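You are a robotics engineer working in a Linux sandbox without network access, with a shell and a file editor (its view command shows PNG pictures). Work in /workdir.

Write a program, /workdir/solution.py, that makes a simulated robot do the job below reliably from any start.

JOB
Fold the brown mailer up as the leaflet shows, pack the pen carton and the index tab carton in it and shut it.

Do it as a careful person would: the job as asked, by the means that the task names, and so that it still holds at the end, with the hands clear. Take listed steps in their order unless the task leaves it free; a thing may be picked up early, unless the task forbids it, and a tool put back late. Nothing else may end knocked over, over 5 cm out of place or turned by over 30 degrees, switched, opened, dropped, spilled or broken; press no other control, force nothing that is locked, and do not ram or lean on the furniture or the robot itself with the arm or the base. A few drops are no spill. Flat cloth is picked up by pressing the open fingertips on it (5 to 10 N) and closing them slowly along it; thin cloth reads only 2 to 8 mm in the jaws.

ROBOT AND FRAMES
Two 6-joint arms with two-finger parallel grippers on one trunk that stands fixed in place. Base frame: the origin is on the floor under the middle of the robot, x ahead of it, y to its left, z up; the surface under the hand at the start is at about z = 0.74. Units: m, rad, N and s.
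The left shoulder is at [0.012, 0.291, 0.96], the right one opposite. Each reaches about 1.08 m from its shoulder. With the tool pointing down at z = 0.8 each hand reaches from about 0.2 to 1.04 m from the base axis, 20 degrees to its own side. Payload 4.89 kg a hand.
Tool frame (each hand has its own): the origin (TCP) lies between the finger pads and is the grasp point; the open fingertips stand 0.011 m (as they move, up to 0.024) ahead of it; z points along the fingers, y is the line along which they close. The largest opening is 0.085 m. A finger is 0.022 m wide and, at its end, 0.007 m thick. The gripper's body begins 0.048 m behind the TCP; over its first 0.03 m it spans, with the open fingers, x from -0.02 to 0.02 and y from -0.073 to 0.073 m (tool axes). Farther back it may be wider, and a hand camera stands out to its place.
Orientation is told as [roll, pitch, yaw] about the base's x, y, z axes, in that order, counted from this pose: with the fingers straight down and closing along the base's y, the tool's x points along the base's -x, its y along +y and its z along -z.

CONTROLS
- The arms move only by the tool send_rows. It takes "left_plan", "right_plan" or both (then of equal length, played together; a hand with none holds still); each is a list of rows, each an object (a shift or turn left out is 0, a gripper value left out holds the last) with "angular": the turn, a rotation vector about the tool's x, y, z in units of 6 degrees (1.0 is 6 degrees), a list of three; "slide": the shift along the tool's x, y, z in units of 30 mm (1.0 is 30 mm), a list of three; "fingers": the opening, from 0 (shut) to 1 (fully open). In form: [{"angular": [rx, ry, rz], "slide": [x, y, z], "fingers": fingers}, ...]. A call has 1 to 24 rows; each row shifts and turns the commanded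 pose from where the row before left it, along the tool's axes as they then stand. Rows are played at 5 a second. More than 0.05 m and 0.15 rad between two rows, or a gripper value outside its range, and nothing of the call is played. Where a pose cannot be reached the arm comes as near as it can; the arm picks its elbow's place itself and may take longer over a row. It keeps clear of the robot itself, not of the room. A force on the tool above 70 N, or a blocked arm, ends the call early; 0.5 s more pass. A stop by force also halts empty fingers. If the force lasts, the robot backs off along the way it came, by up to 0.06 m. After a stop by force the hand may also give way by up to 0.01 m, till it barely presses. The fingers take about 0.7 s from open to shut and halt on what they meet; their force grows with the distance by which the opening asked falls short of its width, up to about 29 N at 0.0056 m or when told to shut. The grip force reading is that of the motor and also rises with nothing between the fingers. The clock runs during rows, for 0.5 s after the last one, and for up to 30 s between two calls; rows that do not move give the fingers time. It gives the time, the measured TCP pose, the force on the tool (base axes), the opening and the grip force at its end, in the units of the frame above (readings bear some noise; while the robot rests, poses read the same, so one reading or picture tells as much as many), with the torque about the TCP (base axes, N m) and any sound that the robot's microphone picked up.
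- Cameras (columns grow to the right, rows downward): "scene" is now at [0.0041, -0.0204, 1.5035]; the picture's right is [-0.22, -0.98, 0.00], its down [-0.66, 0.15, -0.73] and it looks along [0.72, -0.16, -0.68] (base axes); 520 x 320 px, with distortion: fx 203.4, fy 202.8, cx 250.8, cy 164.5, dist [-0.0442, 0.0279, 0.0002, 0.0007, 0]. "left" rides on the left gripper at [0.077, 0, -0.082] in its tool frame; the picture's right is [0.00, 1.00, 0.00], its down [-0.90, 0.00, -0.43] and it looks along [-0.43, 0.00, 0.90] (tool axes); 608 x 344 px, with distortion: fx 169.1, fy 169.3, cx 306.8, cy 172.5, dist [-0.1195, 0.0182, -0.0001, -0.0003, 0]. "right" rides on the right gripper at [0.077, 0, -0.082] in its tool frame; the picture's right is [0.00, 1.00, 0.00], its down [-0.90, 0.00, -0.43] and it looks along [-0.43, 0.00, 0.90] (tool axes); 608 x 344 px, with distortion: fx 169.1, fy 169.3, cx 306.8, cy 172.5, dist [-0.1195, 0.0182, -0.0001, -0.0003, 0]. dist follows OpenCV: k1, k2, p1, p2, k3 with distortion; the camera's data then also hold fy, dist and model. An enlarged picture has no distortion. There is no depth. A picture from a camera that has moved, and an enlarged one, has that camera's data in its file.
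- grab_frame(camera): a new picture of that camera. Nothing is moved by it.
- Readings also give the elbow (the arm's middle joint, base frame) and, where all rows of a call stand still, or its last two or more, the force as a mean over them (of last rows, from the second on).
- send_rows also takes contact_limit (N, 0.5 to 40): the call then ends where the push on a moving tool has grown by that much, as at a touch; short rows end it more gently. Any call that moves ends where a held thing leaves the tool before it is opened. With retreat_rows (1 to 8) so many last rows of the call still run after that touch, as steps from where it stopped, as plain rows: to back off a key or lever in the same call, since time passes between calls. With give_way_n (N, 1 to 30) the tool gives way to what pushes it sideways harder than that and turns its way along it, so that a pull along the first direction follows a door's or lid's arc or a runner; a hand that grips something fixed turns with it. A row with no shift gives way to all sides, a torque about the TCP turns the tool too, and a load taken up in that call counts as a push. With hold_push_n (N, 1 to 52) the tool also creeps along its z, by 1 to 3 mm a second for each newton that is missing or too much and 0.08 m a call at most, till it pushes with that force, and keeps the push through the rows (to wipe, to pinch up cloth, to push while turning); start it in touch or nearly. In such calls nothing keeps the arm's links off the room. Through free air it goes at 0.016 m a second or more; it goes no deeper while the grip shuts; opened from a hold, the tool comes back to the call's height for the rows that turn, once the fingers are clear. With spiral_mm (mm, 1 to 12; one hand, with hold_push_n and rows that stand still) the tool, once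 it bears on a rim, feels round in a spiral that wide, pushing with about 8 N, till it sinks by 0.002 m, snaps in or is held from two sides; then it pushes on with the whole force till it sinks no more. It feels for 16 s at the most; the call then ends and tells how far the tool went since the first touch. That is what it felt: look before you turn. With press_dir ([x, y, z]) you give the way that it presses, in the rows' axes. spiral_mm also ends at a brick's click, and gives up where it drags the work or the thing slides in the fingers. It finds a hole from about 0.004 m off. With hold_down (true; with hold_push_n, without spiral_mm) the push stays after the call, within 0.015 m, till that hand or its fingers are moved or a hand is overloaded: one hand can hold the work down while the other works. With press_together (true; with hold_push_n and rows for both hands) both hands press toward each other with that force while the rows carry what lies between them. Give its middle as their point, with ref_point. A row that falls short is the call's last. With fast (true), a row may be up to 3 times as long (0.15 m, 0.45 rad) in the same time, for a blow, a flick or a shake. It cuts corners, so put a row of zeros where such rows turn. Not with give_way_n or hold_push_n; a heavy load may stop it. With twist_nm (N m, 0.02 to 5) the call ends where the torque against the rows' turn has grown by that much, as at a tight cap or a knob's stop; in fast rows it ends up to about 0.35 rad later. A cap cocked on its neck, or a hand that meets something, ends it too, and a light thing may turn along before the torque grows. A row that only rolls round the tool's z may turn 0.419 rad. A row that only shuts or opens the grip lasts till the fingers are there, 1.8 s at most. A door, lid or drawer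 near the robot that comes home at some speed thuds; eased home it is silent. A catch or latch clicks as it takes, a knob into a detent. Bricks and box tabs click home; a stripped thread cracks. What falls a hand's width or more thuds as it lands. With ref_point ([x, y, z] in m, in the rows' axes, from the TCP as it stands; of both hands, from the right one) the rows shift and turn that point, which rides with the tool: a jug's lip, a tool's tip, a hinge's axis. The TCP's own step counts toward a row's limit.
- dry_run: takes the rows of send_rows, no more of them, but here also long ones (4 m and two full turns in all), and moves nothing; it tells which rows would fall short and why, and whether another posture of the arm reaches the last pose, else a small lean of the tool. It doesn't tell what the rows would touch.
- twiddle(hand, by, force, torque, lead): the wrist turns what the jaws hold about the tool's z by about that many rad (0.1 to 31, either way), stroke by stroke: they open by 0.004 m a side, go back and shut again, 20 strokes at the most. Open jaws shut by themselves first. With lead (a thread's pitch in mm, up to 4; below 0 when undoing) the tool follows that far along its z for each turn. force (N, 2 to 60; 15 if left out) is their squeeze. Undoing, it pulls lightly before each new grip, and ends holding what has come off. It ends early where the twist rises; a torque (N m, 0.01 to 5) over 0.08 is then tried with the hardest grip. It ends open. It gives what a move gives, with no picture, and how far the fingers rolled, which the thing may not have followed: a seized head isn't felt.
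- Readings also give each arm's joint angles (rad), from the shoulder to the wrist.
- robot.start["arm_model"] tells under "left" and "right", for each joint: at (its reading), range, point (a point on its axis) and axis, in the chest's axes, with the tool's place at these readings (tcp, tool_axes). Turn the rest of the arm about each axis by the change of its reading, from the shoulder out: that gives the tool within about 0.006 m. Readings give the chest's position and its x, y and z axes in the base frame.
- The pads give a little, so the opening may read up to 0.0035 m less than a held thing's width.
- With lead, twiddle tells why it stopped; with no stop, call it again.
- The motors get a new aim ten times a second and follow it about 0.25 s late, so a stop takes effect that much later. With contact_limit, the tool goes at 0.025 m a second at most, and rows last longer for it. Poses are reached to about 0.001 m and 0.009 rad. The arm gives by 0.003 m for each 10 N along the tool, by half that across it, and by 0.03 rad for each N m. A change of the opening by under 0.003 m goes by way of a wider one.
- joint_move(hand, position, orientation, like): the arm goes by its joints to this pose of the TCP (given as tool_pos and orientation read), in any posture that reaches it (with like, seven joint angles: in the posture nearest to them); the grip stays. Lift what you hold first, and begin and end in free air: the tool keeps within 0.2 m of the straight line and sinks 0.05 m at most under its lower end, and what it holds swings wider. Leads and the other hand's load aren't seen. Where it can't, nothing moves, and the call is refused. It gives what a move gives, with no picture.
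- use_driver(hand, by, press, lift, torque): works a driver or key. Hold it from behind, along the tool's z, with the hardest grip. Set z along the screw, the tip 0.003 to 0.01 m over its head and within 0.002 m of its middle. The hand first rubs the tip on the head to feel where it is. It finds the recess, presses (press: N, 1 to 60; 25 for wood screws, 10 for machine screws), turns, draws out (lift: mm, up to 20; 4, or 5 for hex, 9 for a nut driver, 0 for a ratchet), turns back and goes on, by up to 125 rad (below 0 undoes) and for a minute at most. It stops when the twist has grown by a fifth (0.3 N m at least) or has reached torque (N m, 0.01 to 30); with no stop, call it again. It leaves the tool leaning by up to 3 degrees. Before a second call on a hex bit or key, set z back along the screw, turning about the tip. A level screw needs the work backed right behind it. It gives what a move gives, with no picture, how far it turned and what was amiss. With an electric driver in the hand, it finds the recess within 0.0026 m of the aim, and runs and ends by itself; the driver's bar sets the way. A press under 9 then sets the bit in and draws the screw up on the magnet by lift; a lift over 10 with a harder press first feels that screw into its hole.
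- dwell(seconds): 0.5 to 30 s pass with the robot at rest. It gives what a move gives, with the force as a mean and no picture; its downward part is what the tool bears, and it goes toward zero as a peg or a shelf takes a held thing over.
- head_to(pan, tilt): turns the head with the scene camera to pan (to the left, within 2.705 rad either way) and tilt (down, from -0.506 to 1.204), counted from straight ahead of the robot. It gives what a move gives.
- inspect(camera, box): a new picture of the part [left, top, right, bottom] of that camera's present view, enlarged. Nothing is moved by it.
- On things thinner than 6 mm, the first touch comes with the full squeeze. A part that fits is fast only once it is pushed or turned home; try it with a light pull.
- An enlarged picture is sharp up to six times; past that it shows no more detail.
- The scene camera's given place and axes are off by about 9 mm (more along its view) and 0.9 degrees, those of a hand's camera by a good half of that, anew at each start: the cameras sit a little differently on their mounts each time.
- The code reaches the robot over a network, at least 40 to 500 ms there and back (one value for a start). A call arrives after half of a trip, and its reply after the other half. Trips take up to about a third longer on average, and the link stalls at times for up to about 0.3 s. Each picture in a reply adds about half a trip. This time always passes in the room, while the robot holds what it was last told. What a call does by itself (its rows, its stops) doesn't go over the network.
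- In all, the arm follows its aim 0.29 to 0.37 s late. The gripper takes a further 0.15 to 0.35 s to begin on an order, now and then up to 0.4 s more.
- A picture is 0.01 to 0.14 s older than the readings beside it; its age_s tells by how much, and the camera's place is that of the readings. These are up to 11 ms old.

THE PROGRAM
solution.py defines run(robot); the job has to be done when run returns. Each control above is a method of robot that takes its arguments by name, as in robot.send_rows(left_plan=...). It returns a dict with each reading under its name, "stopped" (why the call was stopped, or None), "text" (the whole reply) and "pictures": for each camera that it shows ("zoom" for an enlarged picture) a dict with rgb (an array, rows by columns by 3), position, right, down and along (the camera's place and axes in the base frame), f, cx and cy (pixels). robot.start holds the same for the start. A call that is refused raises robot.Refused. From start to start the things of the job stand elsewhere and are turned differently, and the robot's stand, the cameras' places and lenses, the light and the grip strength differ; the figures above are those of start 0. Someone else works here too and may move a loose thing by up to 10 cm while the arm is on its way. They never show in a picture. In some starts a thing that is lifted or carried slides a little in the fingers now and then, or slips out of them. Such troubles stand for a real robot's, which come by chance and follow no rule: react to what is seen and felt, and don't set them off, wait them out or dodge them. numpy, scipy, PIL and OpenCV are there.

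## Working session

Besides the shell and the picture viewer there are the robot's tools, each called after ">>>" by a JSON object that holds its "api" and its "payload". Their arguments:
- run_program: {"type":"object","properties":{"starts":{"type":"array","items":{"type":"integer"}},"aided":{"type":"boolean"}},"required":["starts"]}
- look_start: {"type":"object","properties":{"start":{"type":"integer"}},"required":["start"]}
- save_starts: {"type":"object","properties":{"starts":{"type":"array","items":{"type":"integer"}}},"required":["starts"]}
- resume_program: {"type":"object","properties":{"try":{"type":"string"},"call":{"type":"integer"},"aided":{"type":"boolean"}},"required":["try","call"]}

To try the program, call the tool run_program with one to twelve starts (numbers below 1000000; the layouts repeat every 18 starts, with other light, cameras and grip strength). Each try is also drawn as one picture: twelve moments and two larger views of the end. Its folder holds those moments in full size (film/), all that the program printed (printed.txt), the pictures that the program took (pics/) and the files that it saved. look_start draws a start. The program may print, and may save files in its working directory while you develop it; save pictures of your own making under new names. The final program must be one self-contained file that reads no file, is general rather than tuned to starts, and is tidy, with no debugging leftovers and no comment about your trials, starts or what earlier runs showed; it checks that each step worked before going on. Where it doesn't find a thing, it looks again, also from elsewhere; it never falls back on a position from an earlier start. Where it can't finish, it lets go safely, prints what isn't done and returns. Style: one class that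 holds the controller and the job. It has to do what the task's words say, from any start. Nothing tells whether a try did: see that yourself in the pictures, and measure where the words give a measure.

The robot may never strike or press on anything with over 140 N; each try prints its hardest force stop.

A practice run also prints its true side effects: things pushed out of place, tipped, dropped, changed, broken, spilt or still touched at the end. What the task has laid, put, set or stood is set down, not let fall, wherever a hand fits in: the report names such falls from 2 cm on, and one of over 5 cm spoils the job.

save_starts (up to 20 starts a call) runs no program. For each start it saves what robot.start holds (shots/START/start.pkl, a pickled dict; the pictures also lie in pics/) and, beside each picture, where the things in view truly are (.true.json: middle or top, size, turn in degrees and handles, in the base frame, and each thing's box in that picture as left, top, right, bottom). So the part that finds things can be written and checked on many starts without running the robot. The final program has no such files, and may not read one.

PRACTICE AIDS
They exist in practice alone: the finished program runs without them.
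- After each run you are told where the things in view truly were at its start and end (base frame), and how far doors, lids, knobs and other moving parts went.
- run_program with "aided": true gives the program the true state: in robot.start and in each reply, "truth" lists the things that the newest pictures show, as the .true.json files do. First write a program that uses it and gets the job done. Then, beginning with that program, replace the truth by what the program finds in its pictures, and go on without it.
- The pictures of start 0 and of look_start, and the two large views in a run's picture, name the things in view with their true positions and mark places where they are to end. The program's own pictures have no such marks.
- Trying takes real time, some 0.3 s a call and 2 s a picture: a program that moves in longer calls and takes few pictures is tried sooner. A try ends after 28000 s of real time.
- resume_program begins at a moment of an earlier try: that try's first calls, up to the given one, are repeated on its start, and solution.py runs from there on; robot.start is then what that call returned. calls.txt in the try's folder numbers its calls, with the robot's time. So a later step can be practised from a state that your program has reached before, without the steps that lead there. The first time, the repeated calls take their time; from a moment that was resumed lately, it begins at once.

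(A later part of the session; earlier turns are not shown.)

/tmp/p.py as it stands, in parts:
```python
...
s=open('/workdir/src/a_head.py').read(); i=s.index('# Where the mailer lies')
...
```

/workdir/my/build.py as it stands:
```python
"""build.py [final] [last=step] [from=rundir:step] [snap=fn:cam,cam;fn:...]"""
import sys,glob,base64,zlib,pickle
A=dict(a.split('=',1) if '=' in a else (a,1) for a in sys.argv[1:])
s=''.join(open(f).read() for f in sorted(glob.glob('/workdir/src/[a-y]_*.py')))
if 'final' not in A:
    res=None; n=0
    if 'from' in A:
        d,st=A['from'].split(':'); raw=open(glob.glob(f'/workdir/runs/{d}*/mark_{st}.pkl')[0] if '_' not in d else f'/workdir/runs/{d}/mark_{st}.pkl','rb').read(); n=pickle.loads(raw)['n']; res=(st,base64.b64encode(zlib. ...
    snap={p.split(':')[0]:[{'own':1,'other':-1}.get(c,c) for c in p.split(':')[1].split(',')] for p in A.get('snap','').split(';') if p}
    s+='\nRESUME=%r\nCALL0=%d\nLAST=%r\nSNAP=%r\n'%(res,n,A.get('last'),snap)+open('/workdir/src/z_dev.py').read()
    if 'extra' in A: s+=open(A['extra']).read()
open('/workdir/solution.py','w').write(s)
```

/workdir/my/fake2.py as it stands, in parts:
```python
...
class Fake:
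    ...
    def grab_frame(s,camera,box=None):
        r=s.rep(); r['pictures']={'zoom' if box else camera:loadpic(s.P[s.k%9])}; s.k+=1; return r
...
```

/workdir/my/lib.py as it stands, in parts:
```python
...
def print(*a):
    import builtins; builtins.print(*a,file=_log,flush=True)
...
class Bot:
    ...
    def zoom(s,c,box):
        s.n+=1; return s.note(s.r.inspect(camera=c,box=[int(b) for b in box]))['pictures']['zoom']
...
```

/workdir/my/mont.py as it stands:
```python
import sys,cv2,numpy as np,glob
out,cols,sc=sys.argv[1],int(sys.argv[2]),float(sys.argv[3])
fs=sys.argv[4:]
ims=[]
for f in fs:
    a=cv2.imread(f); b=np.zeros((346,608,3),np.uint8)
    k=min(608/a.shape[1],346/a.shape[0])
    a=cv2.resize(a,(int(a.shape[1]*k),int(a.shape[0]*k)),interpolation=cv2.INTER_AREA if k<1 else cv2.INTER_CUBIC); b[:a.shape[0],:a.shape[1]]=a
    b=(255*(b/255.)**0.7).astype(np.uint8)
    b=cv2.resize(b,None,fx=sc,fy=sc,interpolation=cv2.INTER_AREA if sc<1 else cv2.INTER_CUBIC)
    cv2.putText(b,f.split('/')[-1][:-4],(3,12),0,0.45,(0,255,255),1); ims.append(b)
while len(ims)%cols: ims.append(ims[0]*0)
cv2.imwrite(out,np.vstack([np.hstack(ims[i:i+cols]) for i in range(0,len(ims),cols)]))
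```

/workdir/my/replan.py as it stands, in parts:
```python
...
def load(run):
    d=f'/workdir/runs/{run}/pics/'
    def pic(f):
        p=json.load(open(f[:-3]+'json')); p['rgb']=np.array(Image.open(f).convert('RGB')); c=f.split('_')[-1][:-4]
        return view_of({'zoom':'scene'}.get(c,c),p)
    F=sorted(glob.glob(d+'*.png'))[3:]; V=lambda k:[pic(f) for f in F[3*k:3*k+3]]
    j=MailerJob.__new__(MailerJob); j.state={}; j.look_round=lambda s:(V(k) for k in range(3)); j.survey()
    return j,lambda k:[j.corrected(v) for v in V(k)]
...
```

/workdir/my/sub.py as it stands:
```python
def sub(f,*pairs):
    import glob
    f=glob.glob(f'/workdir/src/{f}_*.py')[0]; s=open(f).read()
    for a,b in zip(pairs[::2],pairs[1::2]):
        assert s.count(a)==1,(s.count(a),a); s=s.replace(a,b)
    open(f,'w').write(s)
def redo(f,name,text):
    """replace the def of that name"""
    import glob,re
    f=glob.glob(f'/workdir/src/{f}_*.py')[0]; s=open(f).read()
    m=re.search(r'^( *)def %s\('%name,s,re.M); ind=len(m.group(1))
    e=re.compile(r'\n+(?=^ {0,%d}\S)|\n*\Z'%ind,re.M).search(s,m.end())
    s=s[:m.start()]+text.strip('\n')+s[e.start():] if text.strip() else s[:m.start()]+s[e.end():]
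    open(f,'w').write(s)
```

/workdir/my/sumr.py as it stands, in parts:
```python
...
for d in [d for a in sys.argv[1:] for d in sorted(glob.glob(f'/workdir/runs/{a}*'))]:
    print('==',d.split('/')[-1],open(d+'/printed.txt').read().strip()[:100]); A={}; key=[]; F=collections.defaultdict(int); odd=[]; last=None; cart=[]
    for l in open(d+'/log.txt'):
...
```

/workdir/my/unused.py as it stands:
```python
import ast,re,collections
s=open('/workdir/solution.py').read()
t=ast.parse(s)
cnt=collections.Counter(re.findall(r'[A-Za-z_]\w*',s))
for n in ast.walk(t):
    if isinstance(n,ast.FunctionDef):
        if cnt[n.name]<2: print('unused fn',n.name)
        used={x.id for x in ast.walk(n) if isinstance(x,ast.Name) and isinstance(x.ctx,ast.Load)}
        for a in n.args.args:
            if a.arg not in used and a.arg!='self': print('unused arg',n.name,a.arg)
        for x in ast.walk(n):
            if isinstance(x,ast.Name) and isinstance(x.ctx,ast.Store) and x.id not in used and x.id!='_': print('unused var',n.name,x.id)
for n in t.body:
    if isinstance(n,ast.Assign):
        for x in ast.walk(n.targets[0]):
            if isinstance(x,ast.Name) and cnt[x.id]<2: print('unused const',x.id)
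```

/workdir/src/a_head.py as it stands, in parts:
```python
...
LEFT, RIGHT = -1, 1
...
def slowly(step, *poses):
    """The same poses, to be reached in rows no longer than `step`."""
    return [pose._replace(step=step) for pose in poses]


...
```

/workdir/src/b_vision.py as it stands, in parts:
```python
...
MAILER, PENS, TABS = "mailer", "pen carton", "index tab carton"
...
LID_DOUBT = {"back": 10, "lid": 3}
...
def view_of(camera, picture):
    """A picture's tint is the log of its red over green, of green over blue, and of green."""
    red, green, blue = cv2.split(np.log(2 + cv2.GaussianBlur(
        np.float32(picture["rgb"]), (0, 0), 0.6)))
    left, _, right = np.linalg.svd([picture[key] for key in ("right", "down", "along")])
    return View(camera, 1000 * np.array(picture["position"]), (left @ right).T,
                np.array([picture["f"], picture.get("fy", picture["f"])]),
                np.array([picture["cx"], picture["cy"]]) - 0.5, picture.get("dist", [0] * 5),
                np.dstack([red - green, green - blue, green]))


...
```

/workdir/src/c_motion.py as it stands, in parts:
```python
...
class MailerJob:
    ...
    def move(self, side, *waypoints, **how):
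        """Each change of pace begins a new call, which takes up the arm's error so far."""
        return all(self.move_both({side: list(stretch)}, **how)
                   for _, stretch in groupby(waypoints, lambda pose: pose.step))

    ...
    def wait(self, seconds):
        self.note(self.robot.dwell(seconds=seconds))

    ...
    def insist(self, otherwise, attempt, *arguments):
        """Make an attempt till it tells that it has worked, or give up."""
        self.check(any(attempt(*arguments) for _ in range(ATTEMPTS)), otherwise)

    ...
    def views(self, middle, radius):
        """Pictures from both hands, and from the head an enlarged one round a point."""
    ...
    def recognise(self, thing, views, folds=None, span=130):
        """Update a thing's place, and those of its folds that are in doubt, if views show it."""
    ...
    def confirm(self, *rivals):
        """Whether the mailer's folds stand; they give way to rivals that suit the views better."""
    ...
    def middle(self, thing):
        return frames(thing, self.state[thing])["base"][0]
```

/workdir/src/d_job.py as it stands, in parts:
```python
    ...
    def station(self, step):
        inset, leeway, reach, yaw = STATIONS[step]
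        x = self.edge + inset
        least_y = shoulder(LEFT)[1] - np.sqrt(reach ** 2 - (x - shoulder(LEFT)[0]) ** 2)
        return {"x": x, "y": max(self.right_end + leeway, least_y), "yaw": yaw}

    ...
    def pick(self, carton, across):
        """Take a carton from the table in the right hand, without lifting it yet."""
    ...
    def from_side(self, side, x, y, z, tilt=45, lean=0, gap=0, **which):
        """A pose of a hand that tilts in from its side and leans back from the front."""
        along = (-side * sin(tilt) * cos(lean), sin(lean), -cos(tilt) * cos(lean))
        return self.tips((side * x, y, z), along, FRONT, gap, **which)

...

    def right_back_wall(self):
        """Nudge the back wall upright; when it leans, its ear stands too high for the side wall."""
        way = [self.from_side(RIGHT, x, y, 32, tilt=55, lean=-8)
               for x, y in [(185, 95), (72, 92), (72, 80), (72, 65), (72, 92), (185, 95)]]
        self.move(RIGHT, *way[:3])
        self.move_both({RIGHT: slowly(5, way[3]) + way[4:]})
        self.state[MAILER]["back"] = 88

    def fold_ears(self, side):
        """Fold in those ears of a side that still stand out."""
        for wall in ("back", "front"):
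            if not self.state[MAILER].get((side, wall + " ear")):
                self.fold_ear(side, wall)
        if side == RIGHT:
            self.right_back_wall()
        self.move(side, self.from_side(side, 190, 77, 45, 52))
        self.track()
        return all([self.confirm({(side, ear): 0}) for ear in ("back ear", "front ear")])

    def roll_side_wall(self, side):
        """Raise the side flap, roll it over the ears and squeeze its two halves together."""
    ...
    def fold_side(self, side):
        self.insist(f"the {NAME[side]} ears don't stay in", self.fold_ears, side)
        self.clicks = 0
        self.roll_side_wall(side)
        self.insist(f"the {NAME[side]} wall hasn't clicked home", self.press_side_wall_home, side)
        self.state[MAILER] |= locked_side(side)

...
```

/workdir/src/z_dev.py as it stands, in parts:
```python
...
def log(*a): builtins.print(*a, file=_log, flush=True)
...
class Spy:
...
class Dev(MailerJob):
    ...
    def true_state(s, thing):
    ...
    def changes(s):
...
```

View /tmp/m.png

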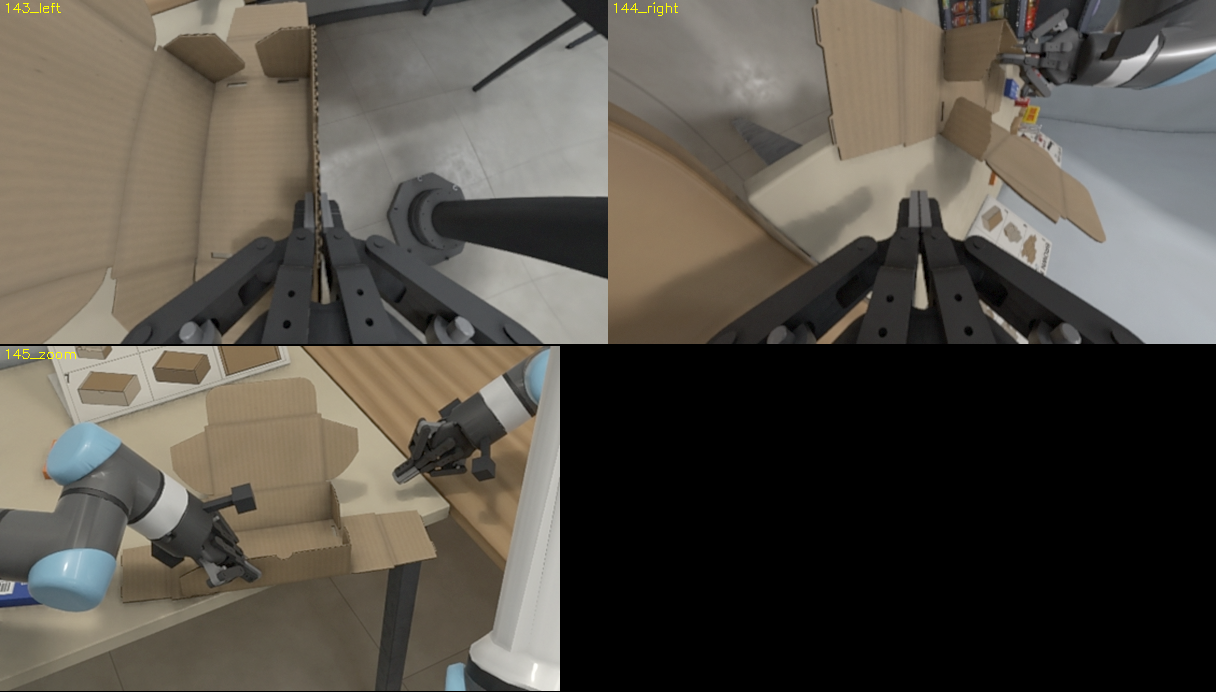

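```bash
cd /workdir && cat my/replan.py | head -30; ls runs/067_start60/pics/*zoom.png | xargs -n1 basename | tr '\n' ' '; sed -n 55,95p runs/067_start60/calls.txt | awk '{printf "%s:%s:%s ", $1,$2,substr($4,1,4)}'
```

```text
import sys,json,glob; sys.path.insert(0,'/workdir')
from solution import *
from PIL import Image
def load(run):
    d=f'/workdir/runs/{run}/pics/'
    def pic(f):
        p=json.load(open(f[:-3]+'json')); p['rgb']=np.array(Image.open(f).convert('RGB')); c=f.split('_')[-1][:-4]
        return view_of({'zoom':'scene'}.get(c,c),p)
    F=sorted(glob.glob(d+'*.png'))[3:]; V=lambda k:[pic(f) for f in F[3*k:3*k+3]]
    j=MailerJob.__new__(MailerJob); j.state={}; j.look_round=lambda s:(V(k) for k in range(3)); j.survey()
    return j,lambda k:[j.corrected(v) for v in V(k)]
if __name__=='__main__':
    np.set_printoptions(precision=1,suppress=True)
    j,V=load(sys.argv[1]); j.recognise(MAILER,V(3)); print(j.edge,j.right_end,np.array(list(j.state[MAILER].values())))
    st,fi=j.next_shove(j.state[MAILER])
    for s,f in zip(st,fi[1:]): print(np.array(list(s.values())),f.tcp,lean_and_roll(f.axes),round(reach_to_spare(RIGHT,f)))
    im=np.dstack([j.clutter*200,footprint(MAILER,st[-1])*200,footprint(MAILER,dict(x=828,y=-294,yaw=-140))*200]).astype(np.uint8)[::-1,::-1]
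    cv2.imwrite('/tmp/map.png',cv2.resize(im,None,fx=2,fy=2,interpolation=0))
005_zoom.png 011_zoom.png 017_zoom.png 023_zoom.png 033_zoom.png 042_zoom.png 052_zoom.png 059_zoom.png 070_zoom.png 085_zoom.png 106_zoom.png 111_zoom.png 121_zoom.png 130_zoom.png 145_zoom.png 55:68.9:send 56:70.0:dwel 57:70.2:grab 58:70.4:grab 59:70.7:insp 60:75.6:send 61:77.1:send 62:80.1:send 63:84.8:dwel 64:86.5:send 65:89.6:send 66:91.7:send 67:93.6:send 68:94.7:dwel 69:94.9:grab 70:95.2:grab 71:95.5:insp 72:98.4:send 73:100.7:send 74:102.3:send 75:103.5:send 76:107.5:send 77:109.2:send 78:114.7:send 79:116.9:send 80:132.5:dwel 81:134.7:send 82:137.5:send 83:142.5:send 84:143.7:dwel 85:143.9:grab 86:144.1:grab 87:144.3:insp 88:146.7:send 89:147.8:dwel 90:148.0:grab 91:148.2:grab 92:148.5:insp 93:151.0:send 94:151.9:send 95:153.5:send 
```

```bash
cd /workdir && cat > my/backang.py <<'E'
import sys; sys.path.insert(0,'/workdir/my')
from replan import *
from multiprocessing import Pool
def one(run):
    cv2.setNumThreads(1)
    j,V=load(run)
    R=sorted(glob.glob(f'/workdir/runs/{run}/pics/*right.json'))[1:]
    calls=[l.split() for l in open(f'/workdir/runs/{run}/calls.txt')]
    k=0; t=0; ks=[]
    for c in calls:
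        if c[3]=='inspect': k+=1
        if c[3]=='dwell' and float(c[1])-t>14.9: ks.append(k)
        t=float(c[1])
    k=ks[-1]; o=[]
    j.state[MAILER]=j.station(RIGHT)|{'back':86,'lid':0}
    for i in range(5):
        if i==3: j.state[MAILER]['front']=88
        if i==4: j.state[MAILER]|={(1,'back ear'):88,(1,'front ear'):88}
        ok=j.recognise(MAILER,V(k+i),LID_DOUBT|({'front':3} if i>2 else {})|({(1,'back ear'):9,(1,'front ear'):9} if i>3 else {}),span=0); s=j.state[MAILER]
        o.append('%.1f'%s['back'])
    return run,len(ks),*o,'f%.1f'%s['front'],'ears %.0f %.0f'%(s[1,'back ear'],s[1,'front ear']),'yaw %.1f'%s['yaw']
if __name__=='__main__':
    runs=[d.split('/')[-1] for p in sys.argv[1:] for d in sorted(glob.glob(f'/workdir/runs/{p}_*'))]
    with Pool(4) as P:
        for r in P.imap(one,runs): print(*r)
E
OMP_NUM_THREADS=1 OPENBLAS_NUM_THREADS=1 python my/backang.py 066 067
```

```text
066_start44 1 86.5 86.6 85.4 80.4 80.7 f88.3 ears 89 86 yaw -105.8
066_start48 1 85.1 85.2 84.7 80.0 80.6 f89.2 ears 90 85 yaw -105.7
066_start49 1 86.3 86.3 84.8 80.4 84.6 f88.1 ears 94 85 yaw -106.2
066_start50 1 86.0 85.6 84.9 79.9 83.2 f87.5 ears 93 86 yaw -106.0
066_start51 1 86.2 86.0 85.9 80.7 82.9 f89.6 ears 93 87 yaw -105.9
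066_start52 1 88.8 88.6 87.3 81.7 87.4 f89.2 ears 90 86 yaw -105.4
066_start53 1 82.8 81.7 80.1 75.3 81.8 f89.1 ears 93 86 yaw -105.7
066_start54 1 86.8 87.0 86.3 80.3 81.5 f88.8 ears 91 86 yaw -106.1
066_start55 1 87.1 87.1 86.3 80.3 86.8 f87.1 ears 95 85 yaw -105.7
066_start56 1 86.2 86.3 84.8 78.9 84.7 f88.9 ears 92 86 yaw -106.0
066_start57 1 86.5 86.5 86.1 79.5 84.3 f87.6 ears 90 86 yaw -106.2
066_start65 1 85.6 85.4 85.0 80.8 83.0 f88.1 ears 93 85 yaw -106.3
067_start58 1 87.7 87.9 87.2 81.5 85.1 f87.8 ears 93 87 yaw -106.3
067_start59 1 86.8 86.5 86.4 80.4 82.1 f90.0 ears 89 86 yaw -105.7
067_start60 1 86.1 86.4 85.7 79.5 66.6 f89.8 ears 89 86 yaw -106.7
067_start61 1 88.2 88.0 87.1 81.0 80.9 f89.4 ears 90 86 yaw -105.8
067_start63 1 86.6 86.7 85.6 80.8 83.5 f87.8 ears 91 84 yaw -105.1
067_start64 1 88.0 88.2 87.4 82.0 84.0 f88.9 ears 91 85 yaw -106.3
```

```bash
cd /workdir && cat > solution.py <<'E'
def run(robot):
    r = robot.start
    T = {}
    for x in (robot.grab_frame(camera='left'), robot.grab_frame(camera='right'), robot.inspect(camera='scene', box=[220, 100, 380, 200])):
        for t in x.get('truth', []):
            if 'now' in t: T[t['name'][13:]] = t['now']
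    print(r['stopped'], r['right_force'], {k: v for k, v in T.items() if abs(v) > 1})
E
```

```text
(no output)
```

>>> {"api": "resume_program", "payload": {"try": "067_start60", "call": 115, "aided": true}}

```text
start 60: the program ran to its end; ended at 198 s after 3 calls; force stops 0; side effects: order box front is still touched; order box back is still touched; order box right back ear is still touched; order box right dust is still touched; picture: runs/068_start60/film.png
truly, at the start (base frame, m): brown mailer middle [0.731, -0.361, 0.741], turned -108.0 degrees; pen carton middle [0.706, 0.004, 0.749], turned 69.0 degrees; brown mailer inside top [0.735, -0.362, 0.743], turned -108.0 degrees; index tab carton middle [0.96, -0.091, 0.749], turned 155.0 degrees; figure six block middle [0.68, 0.182, 0.765], turned -93.0 degrees; figure three block middle [0.79, 0.157, 0.765], turned -85.0 degrees; figure two block middle [0.67, 0.272, 0.765], turned -84.0 degrees; grooved post middle [0.9, 0.149, 0.798], turned -180.0 degrees; brown mailer right inner wall middle [0.672, -0.542, 0.741], turned to 0.0 degrees (shut 90.0, open 0.0); brown mailer right front ear middle [0.617, -0.443, 0.741], turned to -0.0 degrees (shut 90.0, open 0.0); brown mailer right wall top middle [0.682, -0.511, 0.741], turned to 0.0 degrees (shut 90.0, open 0.0); brown mailer right outer wall middle [0.692, -0.478, 0.741], turned to -0.0 degrees (shut 90.0, open 0.0); grooved post middle [0.9, 0.201, 0.798], turned -180.0 degrees; post holder middle [0.9, 0.175, 0.755], turned -90.0 degrees; brown mailer right back ear middle [0.775, -0.494, 0.741], turned to 0.0 degrees (shut 90.0, open 0.0); brown mailer left inner wall middle [0.79, -0.179, 0.741], turned to 0.0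 degrees (shut 90.0, open 0.0)
truly, at the end (base frame, m): brown mailer middle [0.625, -0.307, 0.742], turned -100.0 degrees; pen carton middle [0.706, 0.004, 0.749], turned 69.0 degrees; brown mailer inside top [0.629, -0.308, 0.743], turned -100.0 degrees; brown mailer right back ear middle [0.653, -0.397, 0.777], turned to 103.5 degrees (shut 90.0, open 0.0); brown mailer front wall middle [0.573, -0.298, 0.772], turned to 92.1 degrees (shut 90.0, open 0.0); brown mailer left front ear middle [0.593, -0.186, 0.771], turned to 0.2 degrees (shut 90.0, open 0.0); brown mailer right lid wing middle [0.688, -0.419, 0.853], turned to 39.4 degrees (shut 90.0, open 0.0); brown mailer right outer wall middle [0.604, -0.429, 0.742], turned to 0.1 degrees (shut 90.0, open 0.0); brown mailer right wall top middle [0.599, -0.463, 0.742], turned to 0.0 degrees (shut 90.0, open 0.0); brown mailer left outer wall middle [0.647, -0.185, 0.742], turned to 0.1 degrees (shut 90.0, open 0.0); brown mailer right front ear middle [0.581, -0.392, 0.77], turned to 86.9 degrees (shut 90.0, open 0.0); brown mailer right inner wall middle [0.593, -0.495, 0.742], turned to 0.0 degrees (shut 90.0, open 0.0); brown mailer back wall middle [0.689, -0.318, 0.77], turned to 69.9 degrees (shut 90.0, open 0.0); brown mailer left wall top middle [0.652, -0.151, 0.742], turned to 0.0 degrees (shut 90.0, open 0.0); brown mailer lid middle [0.718, -0.323, 0.848], turned to -1.3 degrees (shut 90.0, open 0.0); brown mailer left back ear middle [0.713, -0.207, 0.767], turned to -13.3 degrees (shut 90.0, open 0.0)
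truly, parts that move: brown mailer right inner wall turns from 90 (shut) to 0 (open) degrees: 0 at the start, 0 to 0 on the way, 0 at the end; brown mailer right front ear turns from 90 (shut) to 0 (open) degrees: -0 at the start, -0 to 156.1 on the way, 86.9 at the end; brown mailer right wall top turns from 90 (shut) to 0 (open) degrees: 0 at the start, 0 to 0 on the way, 0 at the end; brown mailer right outer wall turns from 90 (shut) to 0 (open) degrees: -0 at the start, -0 to 0.9 on the way, 0.1 at the end; brown mailer right back ear turns from 90 (shut) to 0 (open) degrees: 0 at the start, -27.9 to 157.3 on the way, 103.5 at the end; brown mailer left inner wall turns from 90 (shut) to 0 (open) degrees: 0 at the start, 0 to 0 on the way, 0 at the end; brown mailer back wall turns from 90 (shut) to 0 (open) degrees: -0 at the start, -0.1 to 146.9 on the way, 69.9 at the end; brown mailer left back ear turns from 90 (shut) to 0 (open) degrees: 0 at the start, -27.9 to 0.1 on the way, -13.3 at the end
None [0.2, -8.4, 0.4] {'right back ear': 103.2, 'front wall': 92.1, 'right lid wing': 39.3, 'right front ear': 86.9, 'back wall': 69.9, 'lid': -1.3}
```

```bash
cd /workdir && python my/mont.py /tmp/m.png 3 0.75 $(ls runs/068_start60/pics/*.png | tail -3)
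```

```text
(no output)
```

View /tmp/m.png

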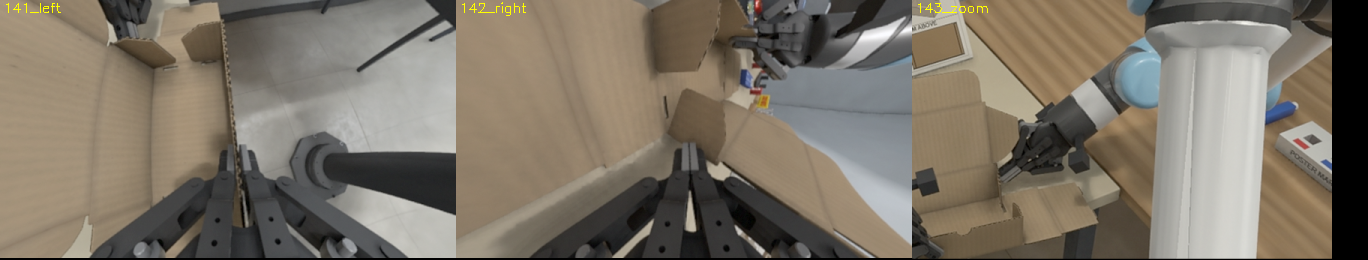

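```bash
cd /workdir && PYTHONPATH=my python - <<'E'
from sub import *
redo('d','right_back_wall','''
    def right_back_wall(self):
        """Nudge the back wall upright; when it leans, its ear stands too high for the side wall."""
        def finger(x, y):
            return self.from_side(RIGHT, x, y, 32, tilt=55, lean=-8)

        round_the_wing = [finger(185, 20), finger(185, 130), finger(72, 130)]
        self.move(RIGHT, *round_the_wing, *slowly(15, finger(72, 80)), *slowly(5, finger(72, 65)),
                  finger(72, 105), finger(185, 105))
''')
sub('d','''        return all([self.confirm({(side, ear): 0}) for ear in ("back ear", "front ear")])
''','''        folded = [self.confirm({(side, ear): 0}) for ear in ("back ear", "front ear")]
        return all(folded) and self.state[MAILER]["back"] > 77
''')
E
cat > my/x_p60.py <<'E'

def run(robot):
    s = Dev(Spy(robot)); s.state[MAILER] = {'x': 620, 'y': -320, 'yaw': -106}
    s.aim = {h: p._replace(gap=0) for h, p in s.aim.items()}
    s.views(s.middle(MAILER), 380); t = s.true_state(MAILER); log(t['x'], t['y'], t['yaw'], s.changes()); s.state[MAILER] = t
    s.right_back_wall()
    s.move(RIGHT, s.from_side(RIGHT, 190, 77, 45, 52)); s.wait(5)
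    s.views(s.middle(MAILER), 380); t = s.true_state(MAILER); log(t['x'], t['y'], t['yaw'], t['back'], s.changes()); s.state[MAILER] = t
    s.roll_side_wall(RIGHT)
    s.insist('no click', s.press_side_wall_home, RIGHT)
E
python my/build.py snap="right_back_wall:own,other;press_side_wall_home:zoom" extra=my/x_p60.py
```

```text
(no output)
```

>>> {"api": "resume_program", "payload": {"try": "067_start60", "call": 114, "aided": true}}

```text
start 60: the program ran to its end; ended at 245 s after 35 calls; force stops 0; side effects: order box front is still touched; order box right side is still touched; order box right roll is still touched; order box right inner is still touched; picture: runs/069_start60/film.png
truly, at the start (base frame, m): brown mailer middle [0.731, -0.361, 0.741], turned -108.0 degrees; pen carton middle [0.706, 0.004, 0.749], turned 69.0 degrees; brown mailer inside top [0.735, -0.362, 0.743], turned -108.0 degrees; index tab carton middle [0.96, -0.091, 0.749], turned 155.0 degrees; figure six block middle [0.68, 0.182, 0.765], turned -93.0 degrees; figure three block middle [0.79, 0.157, 0.765], turned -85.0 degrees; figure two block middle [0.67, 0.272, 0.765], turned -84.0 degrees; grooved post middle [0.9, 0.149, 0.798], turned -180.0 degrees; brown mailer right inner wall middle [0.672, -0.542, 0.741], turned to 0.0 degrees (shut 90.0, open 0.0); brown mailer right front ear middle [0.617, -0.443, 0.741], turned to -0.0 degrees (shut 90.0, open 0.0); brown mailer right wall top middle [0.682, -0.511, 0.741], turned to 0.0 degrees (shut 90.0, open 0.0); brown mailer right outer wall middle [0.692, -0.478, 0.741], turned to -0.0 degrees (shut 90.0, open 0.0); grooved post middle [0.9, 0.201, 0.798], turned -180.0 degrees; post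 holder middle [0.9, 0.175, 0.755], turned -90.0 degrees; brown mailer right back ear middle [0.775, -0.494, 0.741], turned to 0.0 degrees (shut 90.0, open 0.0); brown mailer left inner wall middle [0.79, -0.179, 0.741], turned to 0.0 degrees (shut 90.0, open 0.0)
truly, at the end (base frame, m): brown mailer middle [0.619, -0.316, 0.742], turned -106.0 degrees; pen carton middle [0.706, 0.004, 0.749], turned 69.0 degrees; brown mailer inside top [0.623, -0.317, 0.743], turned -106.0 degrees; brown mailer right inner wall middle [0.595, -0.399, 0.774], turned to 100.0 degrees (shut 90.0, open 0.0); brown mailer right outer wall middle [0.593, -0.405, 0.773], turned to 89.7 degrees (shut 90.0, open 0.0); brown mailer right back ear middle [0.626, -0.411, 0.773], turned to 89.5 degrees (shut 90.0, open 0.0); brown mailer right wall top middle [0.594, -0.402, 0.804], turned to 80.4 degrees (shut 90.0, open 0.0); brown mailer right front ear middle [0.564, -0.393, 0.772], turned to 89.5 degrees (shut 90.0, open 0.0); brown mailer front wall middle [0.567, -0.3, 0.772], turned to 89.0 degrees (shut 90.0, open 0.0); brown mailer left front ear middle [0.599, -0.191, 0.771], turned to 0.2 degrees (shut 90.0, open 0.0); brown mailer right lid wing middle [0.653, -0.434, 0.855], turned to 0.3 degrees (shut 90.0, open 0.0); brown mailer left outer wall middle [0.654, -0.197, 0.742], turned to 0.1 degrees (shut 90.0, open 0.0); brown mailer back wall middle [0.674, -0.332, 0.772], turned to 84.1 degrees (shut 90.0, open 0.0); brown mailer left wall top middle [0.664, -0.164, 0.742], turned to -0.0 degrees (shut 90.0, open 0.0); brown mailer lid middle [0.683, -0.334, 0.854], turned to 0.1 degrees (shut 90.0, open 0.0); brown mailer left back ear middle [0.711, -0.225, 0.77], turned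 to -13.2 degrees (shut 90.0, open 0.0)
truly, parts that move: brown mailer right inner wall turns from 90 (shut) to 0 (open) degrees: 0 at the start, 0 to 108 on the way, 100 at the end; brown mailer right front ear turns from 90 (shut) to 0 (open) degrees: -0 at the start, -0 to 156.1 on the way, 89.5 at the end; brown mailer right wall top turns from 90 (shut) to 0 (open) degrees: 0 at the start, 0 to 92.5 on the way, 80.4 at the end; brown mailer right outer wall turns from 90 (shut) to 0 (open) degrees: -0 at the start, -0 to 90 on the way, 89.7 at the end; brown mailer right back ear turns from 90 (shut) to 0 (open) degrees: 0 at the start, -27.9 to 157.3 on the way, 89.5 at the end; brown mailer left inner wall turns from 90 (shut) to 0 (open) degrees: 0 at the start, 0 to 0 on the way, 0 at the end; brown mailer back wall turns from 90 (shut) to 0 (open) degrees: -0 at the start, -0.1 to 146.9 on the way, 84.1 at the end; brown mailer left back ear turns from 90 (shut) to 0 (open) degrees: 0 at the start, -27.9 to 0.1 on the way, -13.2 at the end
```

```bash
cd /workdir && cat runs/069_start60/log.txt | cut -c1-150
```

```text
619.4000000000001 -315.40000000000003 -106.48453201356874 fw=89 rfe=87 rbe=89 bw=69 lbe=-13 PEN(706,4,69) IND(960,-91,155)
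[6 199s] right_back_wall:1239 L F6 w3 R e-0,2,-2 F1 w0  
[9 201s] right_back_wall:1239 L F6 w3 R F1 w0 bw=80 
[12 203s] right_back_wall:1239 L F6 w3 R F1 w0 bw=92 
[15 206s] right_back_wall:1239 L F5 w3 R F0 w0 bw=87 
[18 209s] run:1642 L F4 w3 R F1 w0  
618.8000000000001 -315.6 -106.45174737086555 85.8 
[24 219s] roll_side_wall:1275 L F5 w3 R F1 w0 bw=85 
[25 221s] roll_side_wall:1275 L F4 w3 R F1 w0 riw=4 rwt=4 row=8 
[26 225s] roll_side_wall:1276 R F1 w44 row=84 rfe=89 bw=84 
[27 228s] roll_side_wall:1277 L F4 w3 R F3 w44 riw=12 rwt=80 row=88 
[28 231s] roll_side_wall:1279 L F6 w3 R F2 w44 riw=62 rwt=92 
[29 233s] roll_side_wall:1280 L F6 w3 R e-1,-1,3 F7 w11 riw=108 rwt=70 
[30 235s] roll_side_wall:1281 L F6 w3 R e-1,-1,4 F11 w9 riw=104 rwt=76 
[31 241s] roll_side_wall:1282 R e-0,-1,4 F10 w9 riw=101 rwt=79 
[32 243s] press_side_wall_home:1296 R e-1,-1,9 F21 w9 row=90 heard: click, click 
[34 245s] press_side_wall_home:1301 R F2 w9  
```

```bash
cd /workdir && PYTHONPATH=my python - <<'E'
from sub import *
sub('d','[finger(185, 20), finger(185, 130), finger(72, 130)]','[finger(185, 130), finger(72, 130)]',"ears don't stay in","ears aren't in place")
E
python my/build.py final && awk 'length>100' solution.py; python my/unused.py; cp solution.py solution_070.py; cp -r src src_bak70; cat > my/ends.py <<'E'
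"""ends.py NNN: tray and end picture of each try -> /tmp/ends.png"""
import glob,json,cv2,sys,numpy as np
tiles=[]
for d in [d for p in sys.argv[1:] for d in sorted(glob.glob(f'runs/{p}_*'))]:
    print(d,repr(open(d+'/printed.txt').read()[:80]))
    end=cv2.imread(sorted(glob.glob(d+'/pics/*zoom.png'))[-1]); h,w=end.shape[:2]
    end=cv2.resize(end[h//2-75:h//2+105,w//2-130:w//2+130],(208,144))
    R=sorted(glob.glob(d+'/pics/*right.json')); pick=R[-1]
    for f in R:
        j=json.load(open(f)); a=j['along']
        if a[2]<-0.85 and a[0]>0.35 and j['position'][2]<1.0: pick=f
    t=np.hstack([cv2.resize(cv2.imread(pick[:-4]+'png')[20:250,138:470],(208,144)),end]); cv2.putText(t,d.split('_')[1],(4,16),0,0.5,(0,255,255),1); tiles.append(t)
tiles+=[tiles[0]*0]*(-len(tiles)%3)
cv2.imwrite('/tmp/ends.png',np.vstack([np.hstack(tiles[i:i+3]) for i in range(0,len(tiles),3)]))
E
```

```text
unused var scan score
unused var scan score
unused fn __init__
```

>>> {"api": "run_program", "payload": {"starts": [71,72,73,74,75,76,77,78,79,80,81,82]}}

```text
start 71: the program ran to its end; ended at 652 s after 339 calls; force stops 0; side effects: none; picture: runs/070_start71/film.png
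truly, at the start (base frame, m): brown mailer middle [0.716, -0.26, 0.741], turned -92.0 degrees; pen carton middle [0.834, 0.023, 0.749], turned -108.0 degrees; brown mailer inside top [0.72, -0.26, 0.743], turned -92.0 degrees; index tab carton middle [0.974, 0.016, 0.749], turned -161.0 degrees; brown mailer right outer wall middle [0.713, -0.384, 0.741], turned to -0.0 degrees (shut 90.0, open 0.0); figure six block middle [0.73, 0.182, 0.765], turned -93.0 degrees; brown mailer right wall top middle [0.712, -0.417, 0.741], turned to 0.0 degrees (shut 90.0, open 0.0); brown mailer right front ear middle [0.63, -0.371, 0.741], turned to -0.0 degrees (shut 90.0, open 0.0); figure two block middle [0.72, 0.272, 0.765], turned -84.0 degrees; brown mailer right inner wall middle [0.711, -0.451, 0.741], turned to 0.0 degrees (shut 90.0, open 0.0); brown mailer right back ear middle [0.796, -0.376, 0.741], turned to 0.0 degrees (shut 90.0, open 0.0); brown mailer front wall middle [0.632, -0.257, 0.741], turned to -0.0 degrees (shut 90.0, open 0.0); brown mailer back wall middle [0.801, -0.262, 0.741], turned to -0.0 degrees (shut 90.0, open 0.0); word block middle [0.72, 0.382, 0.765], turned -92.0 degrees; figure three block middle [0.84, 0.157, 0.765], turned -85.0 degrees; brown mailer right lid wing middle [0.881, -0.369, 0.741], turned to 0.0 degrees (shut 90.0, open 0.0)
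truly, at the end (base frame, m): brown mailer middle [0.688, -0.197, 0.741], turned -92.0 degrees; brown mailer left wall top middle [0.692, -0.107, 0.803], turned to 82.2 degrees (shut 90.0, open 0.0); brown mailer right wall top middle [0.684, -0.287, 0.803], turned to 82.6 degrees (shut 90.0, open 0.0); brown mailer right outer wall middle [0.684, -0.29, 0.772], turned to 89.6 degrees (shut 90.0, open 0.0); brown mailer left outer wall middle [0.692, -0.103, 0.772], turned to 89.6 degrees (shut 90.0, open 0.0); brown mailer left front ear middle [0.659, -0.105, 0.773], turned to 89.4 degrees (shut 90.0, open 0.0); brown mailer left inner wall middle [0.692, -0.11, 0.773], turned to 97.1 degrees (shut 90.0, open 0.0); brown mailer right inner wall middle [0.685, -0.283, 0.773], turned to 96.7 degrees (shut 90.0, open 0.0); brown mailer left lid wing middle [0.693, -0.116, 0.778], turned to 93.0 degrees (shut 90.0, open 0.0); brown mailer right front ear middle [0.651, -0.285, 0.773], turned to 89.4 degrees (shut 90.0, open 0.0); figure six block middle [0.73, 0.182, 0.765], turned -93.0 degrees; brown mailer lid middle [0.689, -0.197, 0.8], turned to 91.2 degrees (shut 90.0, open 0.0); figure three block middle [0.84, 0.157, 0.765], turned -85.0 degrees; brown mailer back wall middle [0.742, -0.199, 0.772], turned to 91.3 degrees (shut 90.0, open 0.0); brown mailer tuck flap middle [0.637, -0.195, 0.771], turned to 88.2 degrees (shut 90.0, open 0.0); brown mailer front wall middle [0.631, -0.194, 0.772], turned to 83.3 degrees (shut 90.0, open 0.0)
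truly, parts that move: brown mailer right outer wall turns from 90 (shut) to 0 (open) degrees: -0 at the start, -0 to 90.1 on the way, 89.6 at the end; brown mailer right wall top turns from 90 (shut) to 0 (open) degrees: 0 at the start, 0 to 97.7 on the way, 82.6 at the end; brown mailer right front ear turns from 90 (shut) to 0 (open) degrees: -0 at the start, -0 to 152.1 on the way, 89.4 at the end; brown mailer right inner wall turns from 90 (shut) to 0 (open) degrees: 0 at the start, 0 to 109.3 on the way, 96.7 at the end; brown mailer right back ear turns from 90 (shut) to 0 (open) degrees: 0 at the start, -27.9 to 159.1 on the way, 89.5 at the end; brown mailer front wall turns from 90 (shut) to 0 (open) degrees: -0 at the start, -0.8 to 103.8 on the way, 83.3 at the end; brown mailer back wall turns from 90 (shut) to 0 (open) degrees: -0 at the start, -0 to 146.8 on the way, 91.3 at the end; brown mailer right lid wing turns from 90 (shut) to 0 (open) degrees: 0 at the start, -0.8 to 172 on the way, 90.5 at the end

start 72: the program ran to its end; ended at 693 s after 431 calls; force stops 0; side effects: none; picture: runs/070_start72/film.png
truly, at the start (base frame, m): brown mailer middle [0.826, -0.365, 0.741], turned 74.0 degrees; pen carton middle [0.766, 0.045, 0.749], turned -124.0 degrees; brown mailer inside top [0.823, -0.364, 0.743], turned 74.0 degrees; index tab carton middle [0.954, -0.038, 0.749], turned -12.0 degrees; brown mailer tuck flap middle [0.59, -0.296, 0.741], turned to -0.0 degrees (shut 90.0, open 0.0); brown mailer left lid wing middle [0.636, -0.418, 0.741], turned to 0.0 degrees (shut 90.0, open 0.0); figure six block middle [0.73, 0.182, 0.765], turned -93.0 degrees; brown mailer lid middle [0.666, -0.318, 0.741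], turned to -0.0 degrees (shut 90.0, open 0.0); figure two block middle [0.72, 0.272, 0.765], turned -84.0 degrees; brown mailer right lid wing middle [0.695, -0.218, 0.741], turned to 0.0 degrees (shut 90.0, open 0.0); brown mailer left back ear middle [0.715, -0.451, 0.741], turned to 0.0 degrees (shut 90.0, open 0.0); brown mailer back wall middle [0.745, -0.341, 0.741], turned to -0.0 degrees (shut 90.0, open 0.0); figure three block middle [0.84, 0.157, 0.765], turned -85.0 degrees; word block middle [0.72, 0.382, 0.765], turned -92.0 degrees; brown mailer right back ear middle [0.779, -0.233, 0.741], turned to 0.0 degrees (shut 90.0, open 0.0)
truly, at the end (base frame, m): brown mailer middle [0.694, -0.198, 0.741], turned -91.0 degrees; brown mailer left wall top middle [0.696, -0.108, 0.803], turned to 79.9 degrees (shut 90.0, open 0.0); brown mailer right wall top middle [0.693, -0.288, 0.803], turned to 80.6 degrees (shut 90.0, open 0.0); brown mailer left outer wall middle [0.696, -0.105, 0.772], turned to 89.6 degrees (shut 90.0, open 0.0); brown mailer right outer wall middle [0.693, -0.292, 0.772], turned to 89.6 degrees (shut 90.0, open 0.0); brown mailer left inner wall middle [0.696, -0.112, 0.774], turned to 99.3 degrees (shut 90.0, open 0.0); brown mailer left front ear middle [0.662, -0.107, 0.773], turned to 89.4 degrees (shut 90.0, open 0.0); brown mailer right inner wall middle [0.693, -0.284, 0.774], turned to 98.6 degrees (shut 90.0, open 0.0); brown mailer left lid wing middle [0.7, -0.117, 0.778], turned to 91.7 degrees (shut 90.0, open 0.0); brown mailer right front ear middle [0.66, -0.288, 0.773], turned to 89.4 degrees (shut 90.0, open 0.0); figure six block middle [0.73, 0.182, 0.765], turned -93.0 degrees; brown mailer lid middle [0.698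, -0.198, 0.8], turned to 94.6 degrees (shut 90.0, open 0.0); figure three block middle [0.84, 0.157, 0.765], turned -85.0 degrees; brown mailer tuck flap middle [0.645, -0.197, 0.771], turned to 84.4 degrees (shut 90.0, open 0.0); brown mailer front wall middle [0.637, -0.197, 0.772], turned to 83.8 degrees (shut 90.0, open 0.0); brown mailer back wall middle [0.75, -0.199, 0.772], turned to 87.8 degrees (shut 90.0, open 0.0)
truly, parts that move: brown mailer tuck flap turns from 90 (shut) to 0 (open) degrees: -0 at the start, -0 to 109.9 on the way, 84.4 at the end; brown mailer left lid wing turns from 90 (shut) to 0 (open) degrees: 0 at the start, 0 to 172 on the way, 91.7 at the end; brown mailer lid turns from 90 (shut) to 0 (open) degrees: -0 at the start, -2.5 to 94.8 on the way, 94.6 at the end; brown mailer right lid wing turns from 90 (shut) to 0 (open) degrees: 0 at the start, -0.7 to 172 on the way, 90 at the end; brown mailer left back ear turns from 90 (shut) to 0 (open) degrees: 0 at the start, -26.4 to 159.7 on the way, 89.5 at the end; brown mailer back wall turns from 90 (shut) to 0 (open) degrees: -0 at the start, -0.1 to 145.9 on the way, 87.8 at the end; brown mailer right back ear turns from 90 (shut) to 0 (open) degrees: 0 at the start, -26.4 to 155.5 on the way, 89.5 at the end; brown mailer front wall turns from 90 (shut) to 0 (open) degrees: 0 at the start, -0.5 to 103.9 on the way, 83.8 at the end

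start 73: the program ran to its end; ended at 456 s after 326 calls; force stops 0; side effects: none; picture: runs/070_start73/film.png
truly, at the start (base frame, m): brown mailer middle [0.798, -0.484, 0.741], turned -21.0 degrees; pen carton middle [0.942, -0.133, 0.749], turned -63.0 degrees; brown mailer inside top [0.799, -0.48, 0.743], turned -21.0 degrees; index tab carton middle [0.656, -0.248, 0.749], turned 139.0 degrees; figure eight block middle [0.665, 0.392, 0.765], turned -95.0 degrees; word block middle [0.67, 0.282, 0.765], turned -92.0 degrees; brown mailer left front ear middle [0.662, -0.52, 0.741], turned to -0.0 degrees (shut 90.0, open 0.0); brown mailer left inner wall middle [0.62, -0.415, 0.741], turned to 0.0 degrees (shut 90.0, open 0.0); brown mailer left wall top middle [0.651, -0.427, 0.741], turned to 0.0 degrees (shut 90.0, open 0.0); sign foot middle [0.8, 0.28, 0.771], turned -90.0 degrees; brown mailer left outer wall middle [0.683, -0.439, 0.741], turned to -0.0 degrees (shut 90.0, open 0.0); figure two block middle [0.67, 0.172, 0.765], turned -84.0 degrees; brown mailer front wall middle [0.767, -0.563, 0.741], turned to 0.0 degrees (shut 90.0, open 0.0); brown mailer left back ear middle [0.722, -0.365, 0.741], turned to 0.0 degrees (shut 90.0, open 0.0); offer board middle [0.926, 0.3, 0.785], turned -90.0 degrees
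truly, at the end (base frame, m): brown mailer middle [0.665, -0.555, 0.741], turned -90.0 degrees; pen carton middle [0.716, -0.202, 0.749], turned -77.0 degrees; brown mailer inside top [0.669, -0.555, 0.743], turned -90.0 degrees; index tab carton middle [0.661, -0.177, 0.749], turned -77.0 degrees; brown mailer left lid wing middle [0.727, -0.451, 0.855], turned to 0.0 degrees (shut 90.0, open 0.0); brown mailer left wall top middle [0.665, -0.465, 0.803], turned to 80.2 degrees (shut 90.0, open 0.0); brown mailer left outer wall middle [0.665, -0.462, 0.772], turned to 89.6 degrees (shut 90.0, open 0.0); figure three block middle [0.79, 0.057, 0.765], turned -85.0 degrees; figure six block middle [0.68, 0.082, 0.765], turned -93.0 degrees; grooved post middle [0.9, 0.049, 0.798], turned -180.0 degrees; brown mailer lid middle [0.726, -0.555, 0.855], turned to 0.2 degrees (shut 90.0, open 0.0); post holder middle [0.9, 0.075, 0.755], turned -90.0 degrees; grooved post middle [0.9, 0.101, 0.798], turned -180.0 degrees; brown mailer back wall middle [0.721, -0.555, 0.772], turned to 86.1 degrees (shut 90.0, open 0.0); brown mailer front wall middle [0.609, -0.555, 0.772], turned to 87.1 degrees (shut 90.0, open 0.0); figure two block middle [0.67, 0.172, 0.765], turned -84.0 degrees
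truly, parts that move: brown mailer left front ear turns from 90 (shut) to 0 (open) degrees: -0 at the start, -0 to 155 on the way, 89.5 at the end; brown mailer left inner wall turns from 90 (shut) to 0 (open) degrees: 0 at the start, 0 to 109.1 on the way, 99.1 at the end; brown mailer left wall top turns from 90 (shut) to 0 (open) degrees: 0 at the start, 0 to 97.9 on the way, 80.2 at the end; brown mailer left outer wall turns from 90 (shut) to 0 (open) degrees: -0 at the start, -0 to 90.4 on the way, 89.6 at the end; brown mailer front wall turns from 90 (shut) to 0 (open) degrees: 0 at the start, -0.4 to 102.7 on the way, 87.1 at the end; brown mailer left back ear turns from 90 (shut) to 0 (open) degrees: 0 at the start, -30 to 165.9 on the way, 89.5 at the end; brown mailer lid turns from 90 (shut) to 0 (open) degrees: -0 at the start, -0 to 1.1 on the way, 0.2 at the end; brown mailer back wall turns from 90 (shut) to 0 (open) degrees: -0 at the start, -0 to 147.5 on the way, 86.1 at the end
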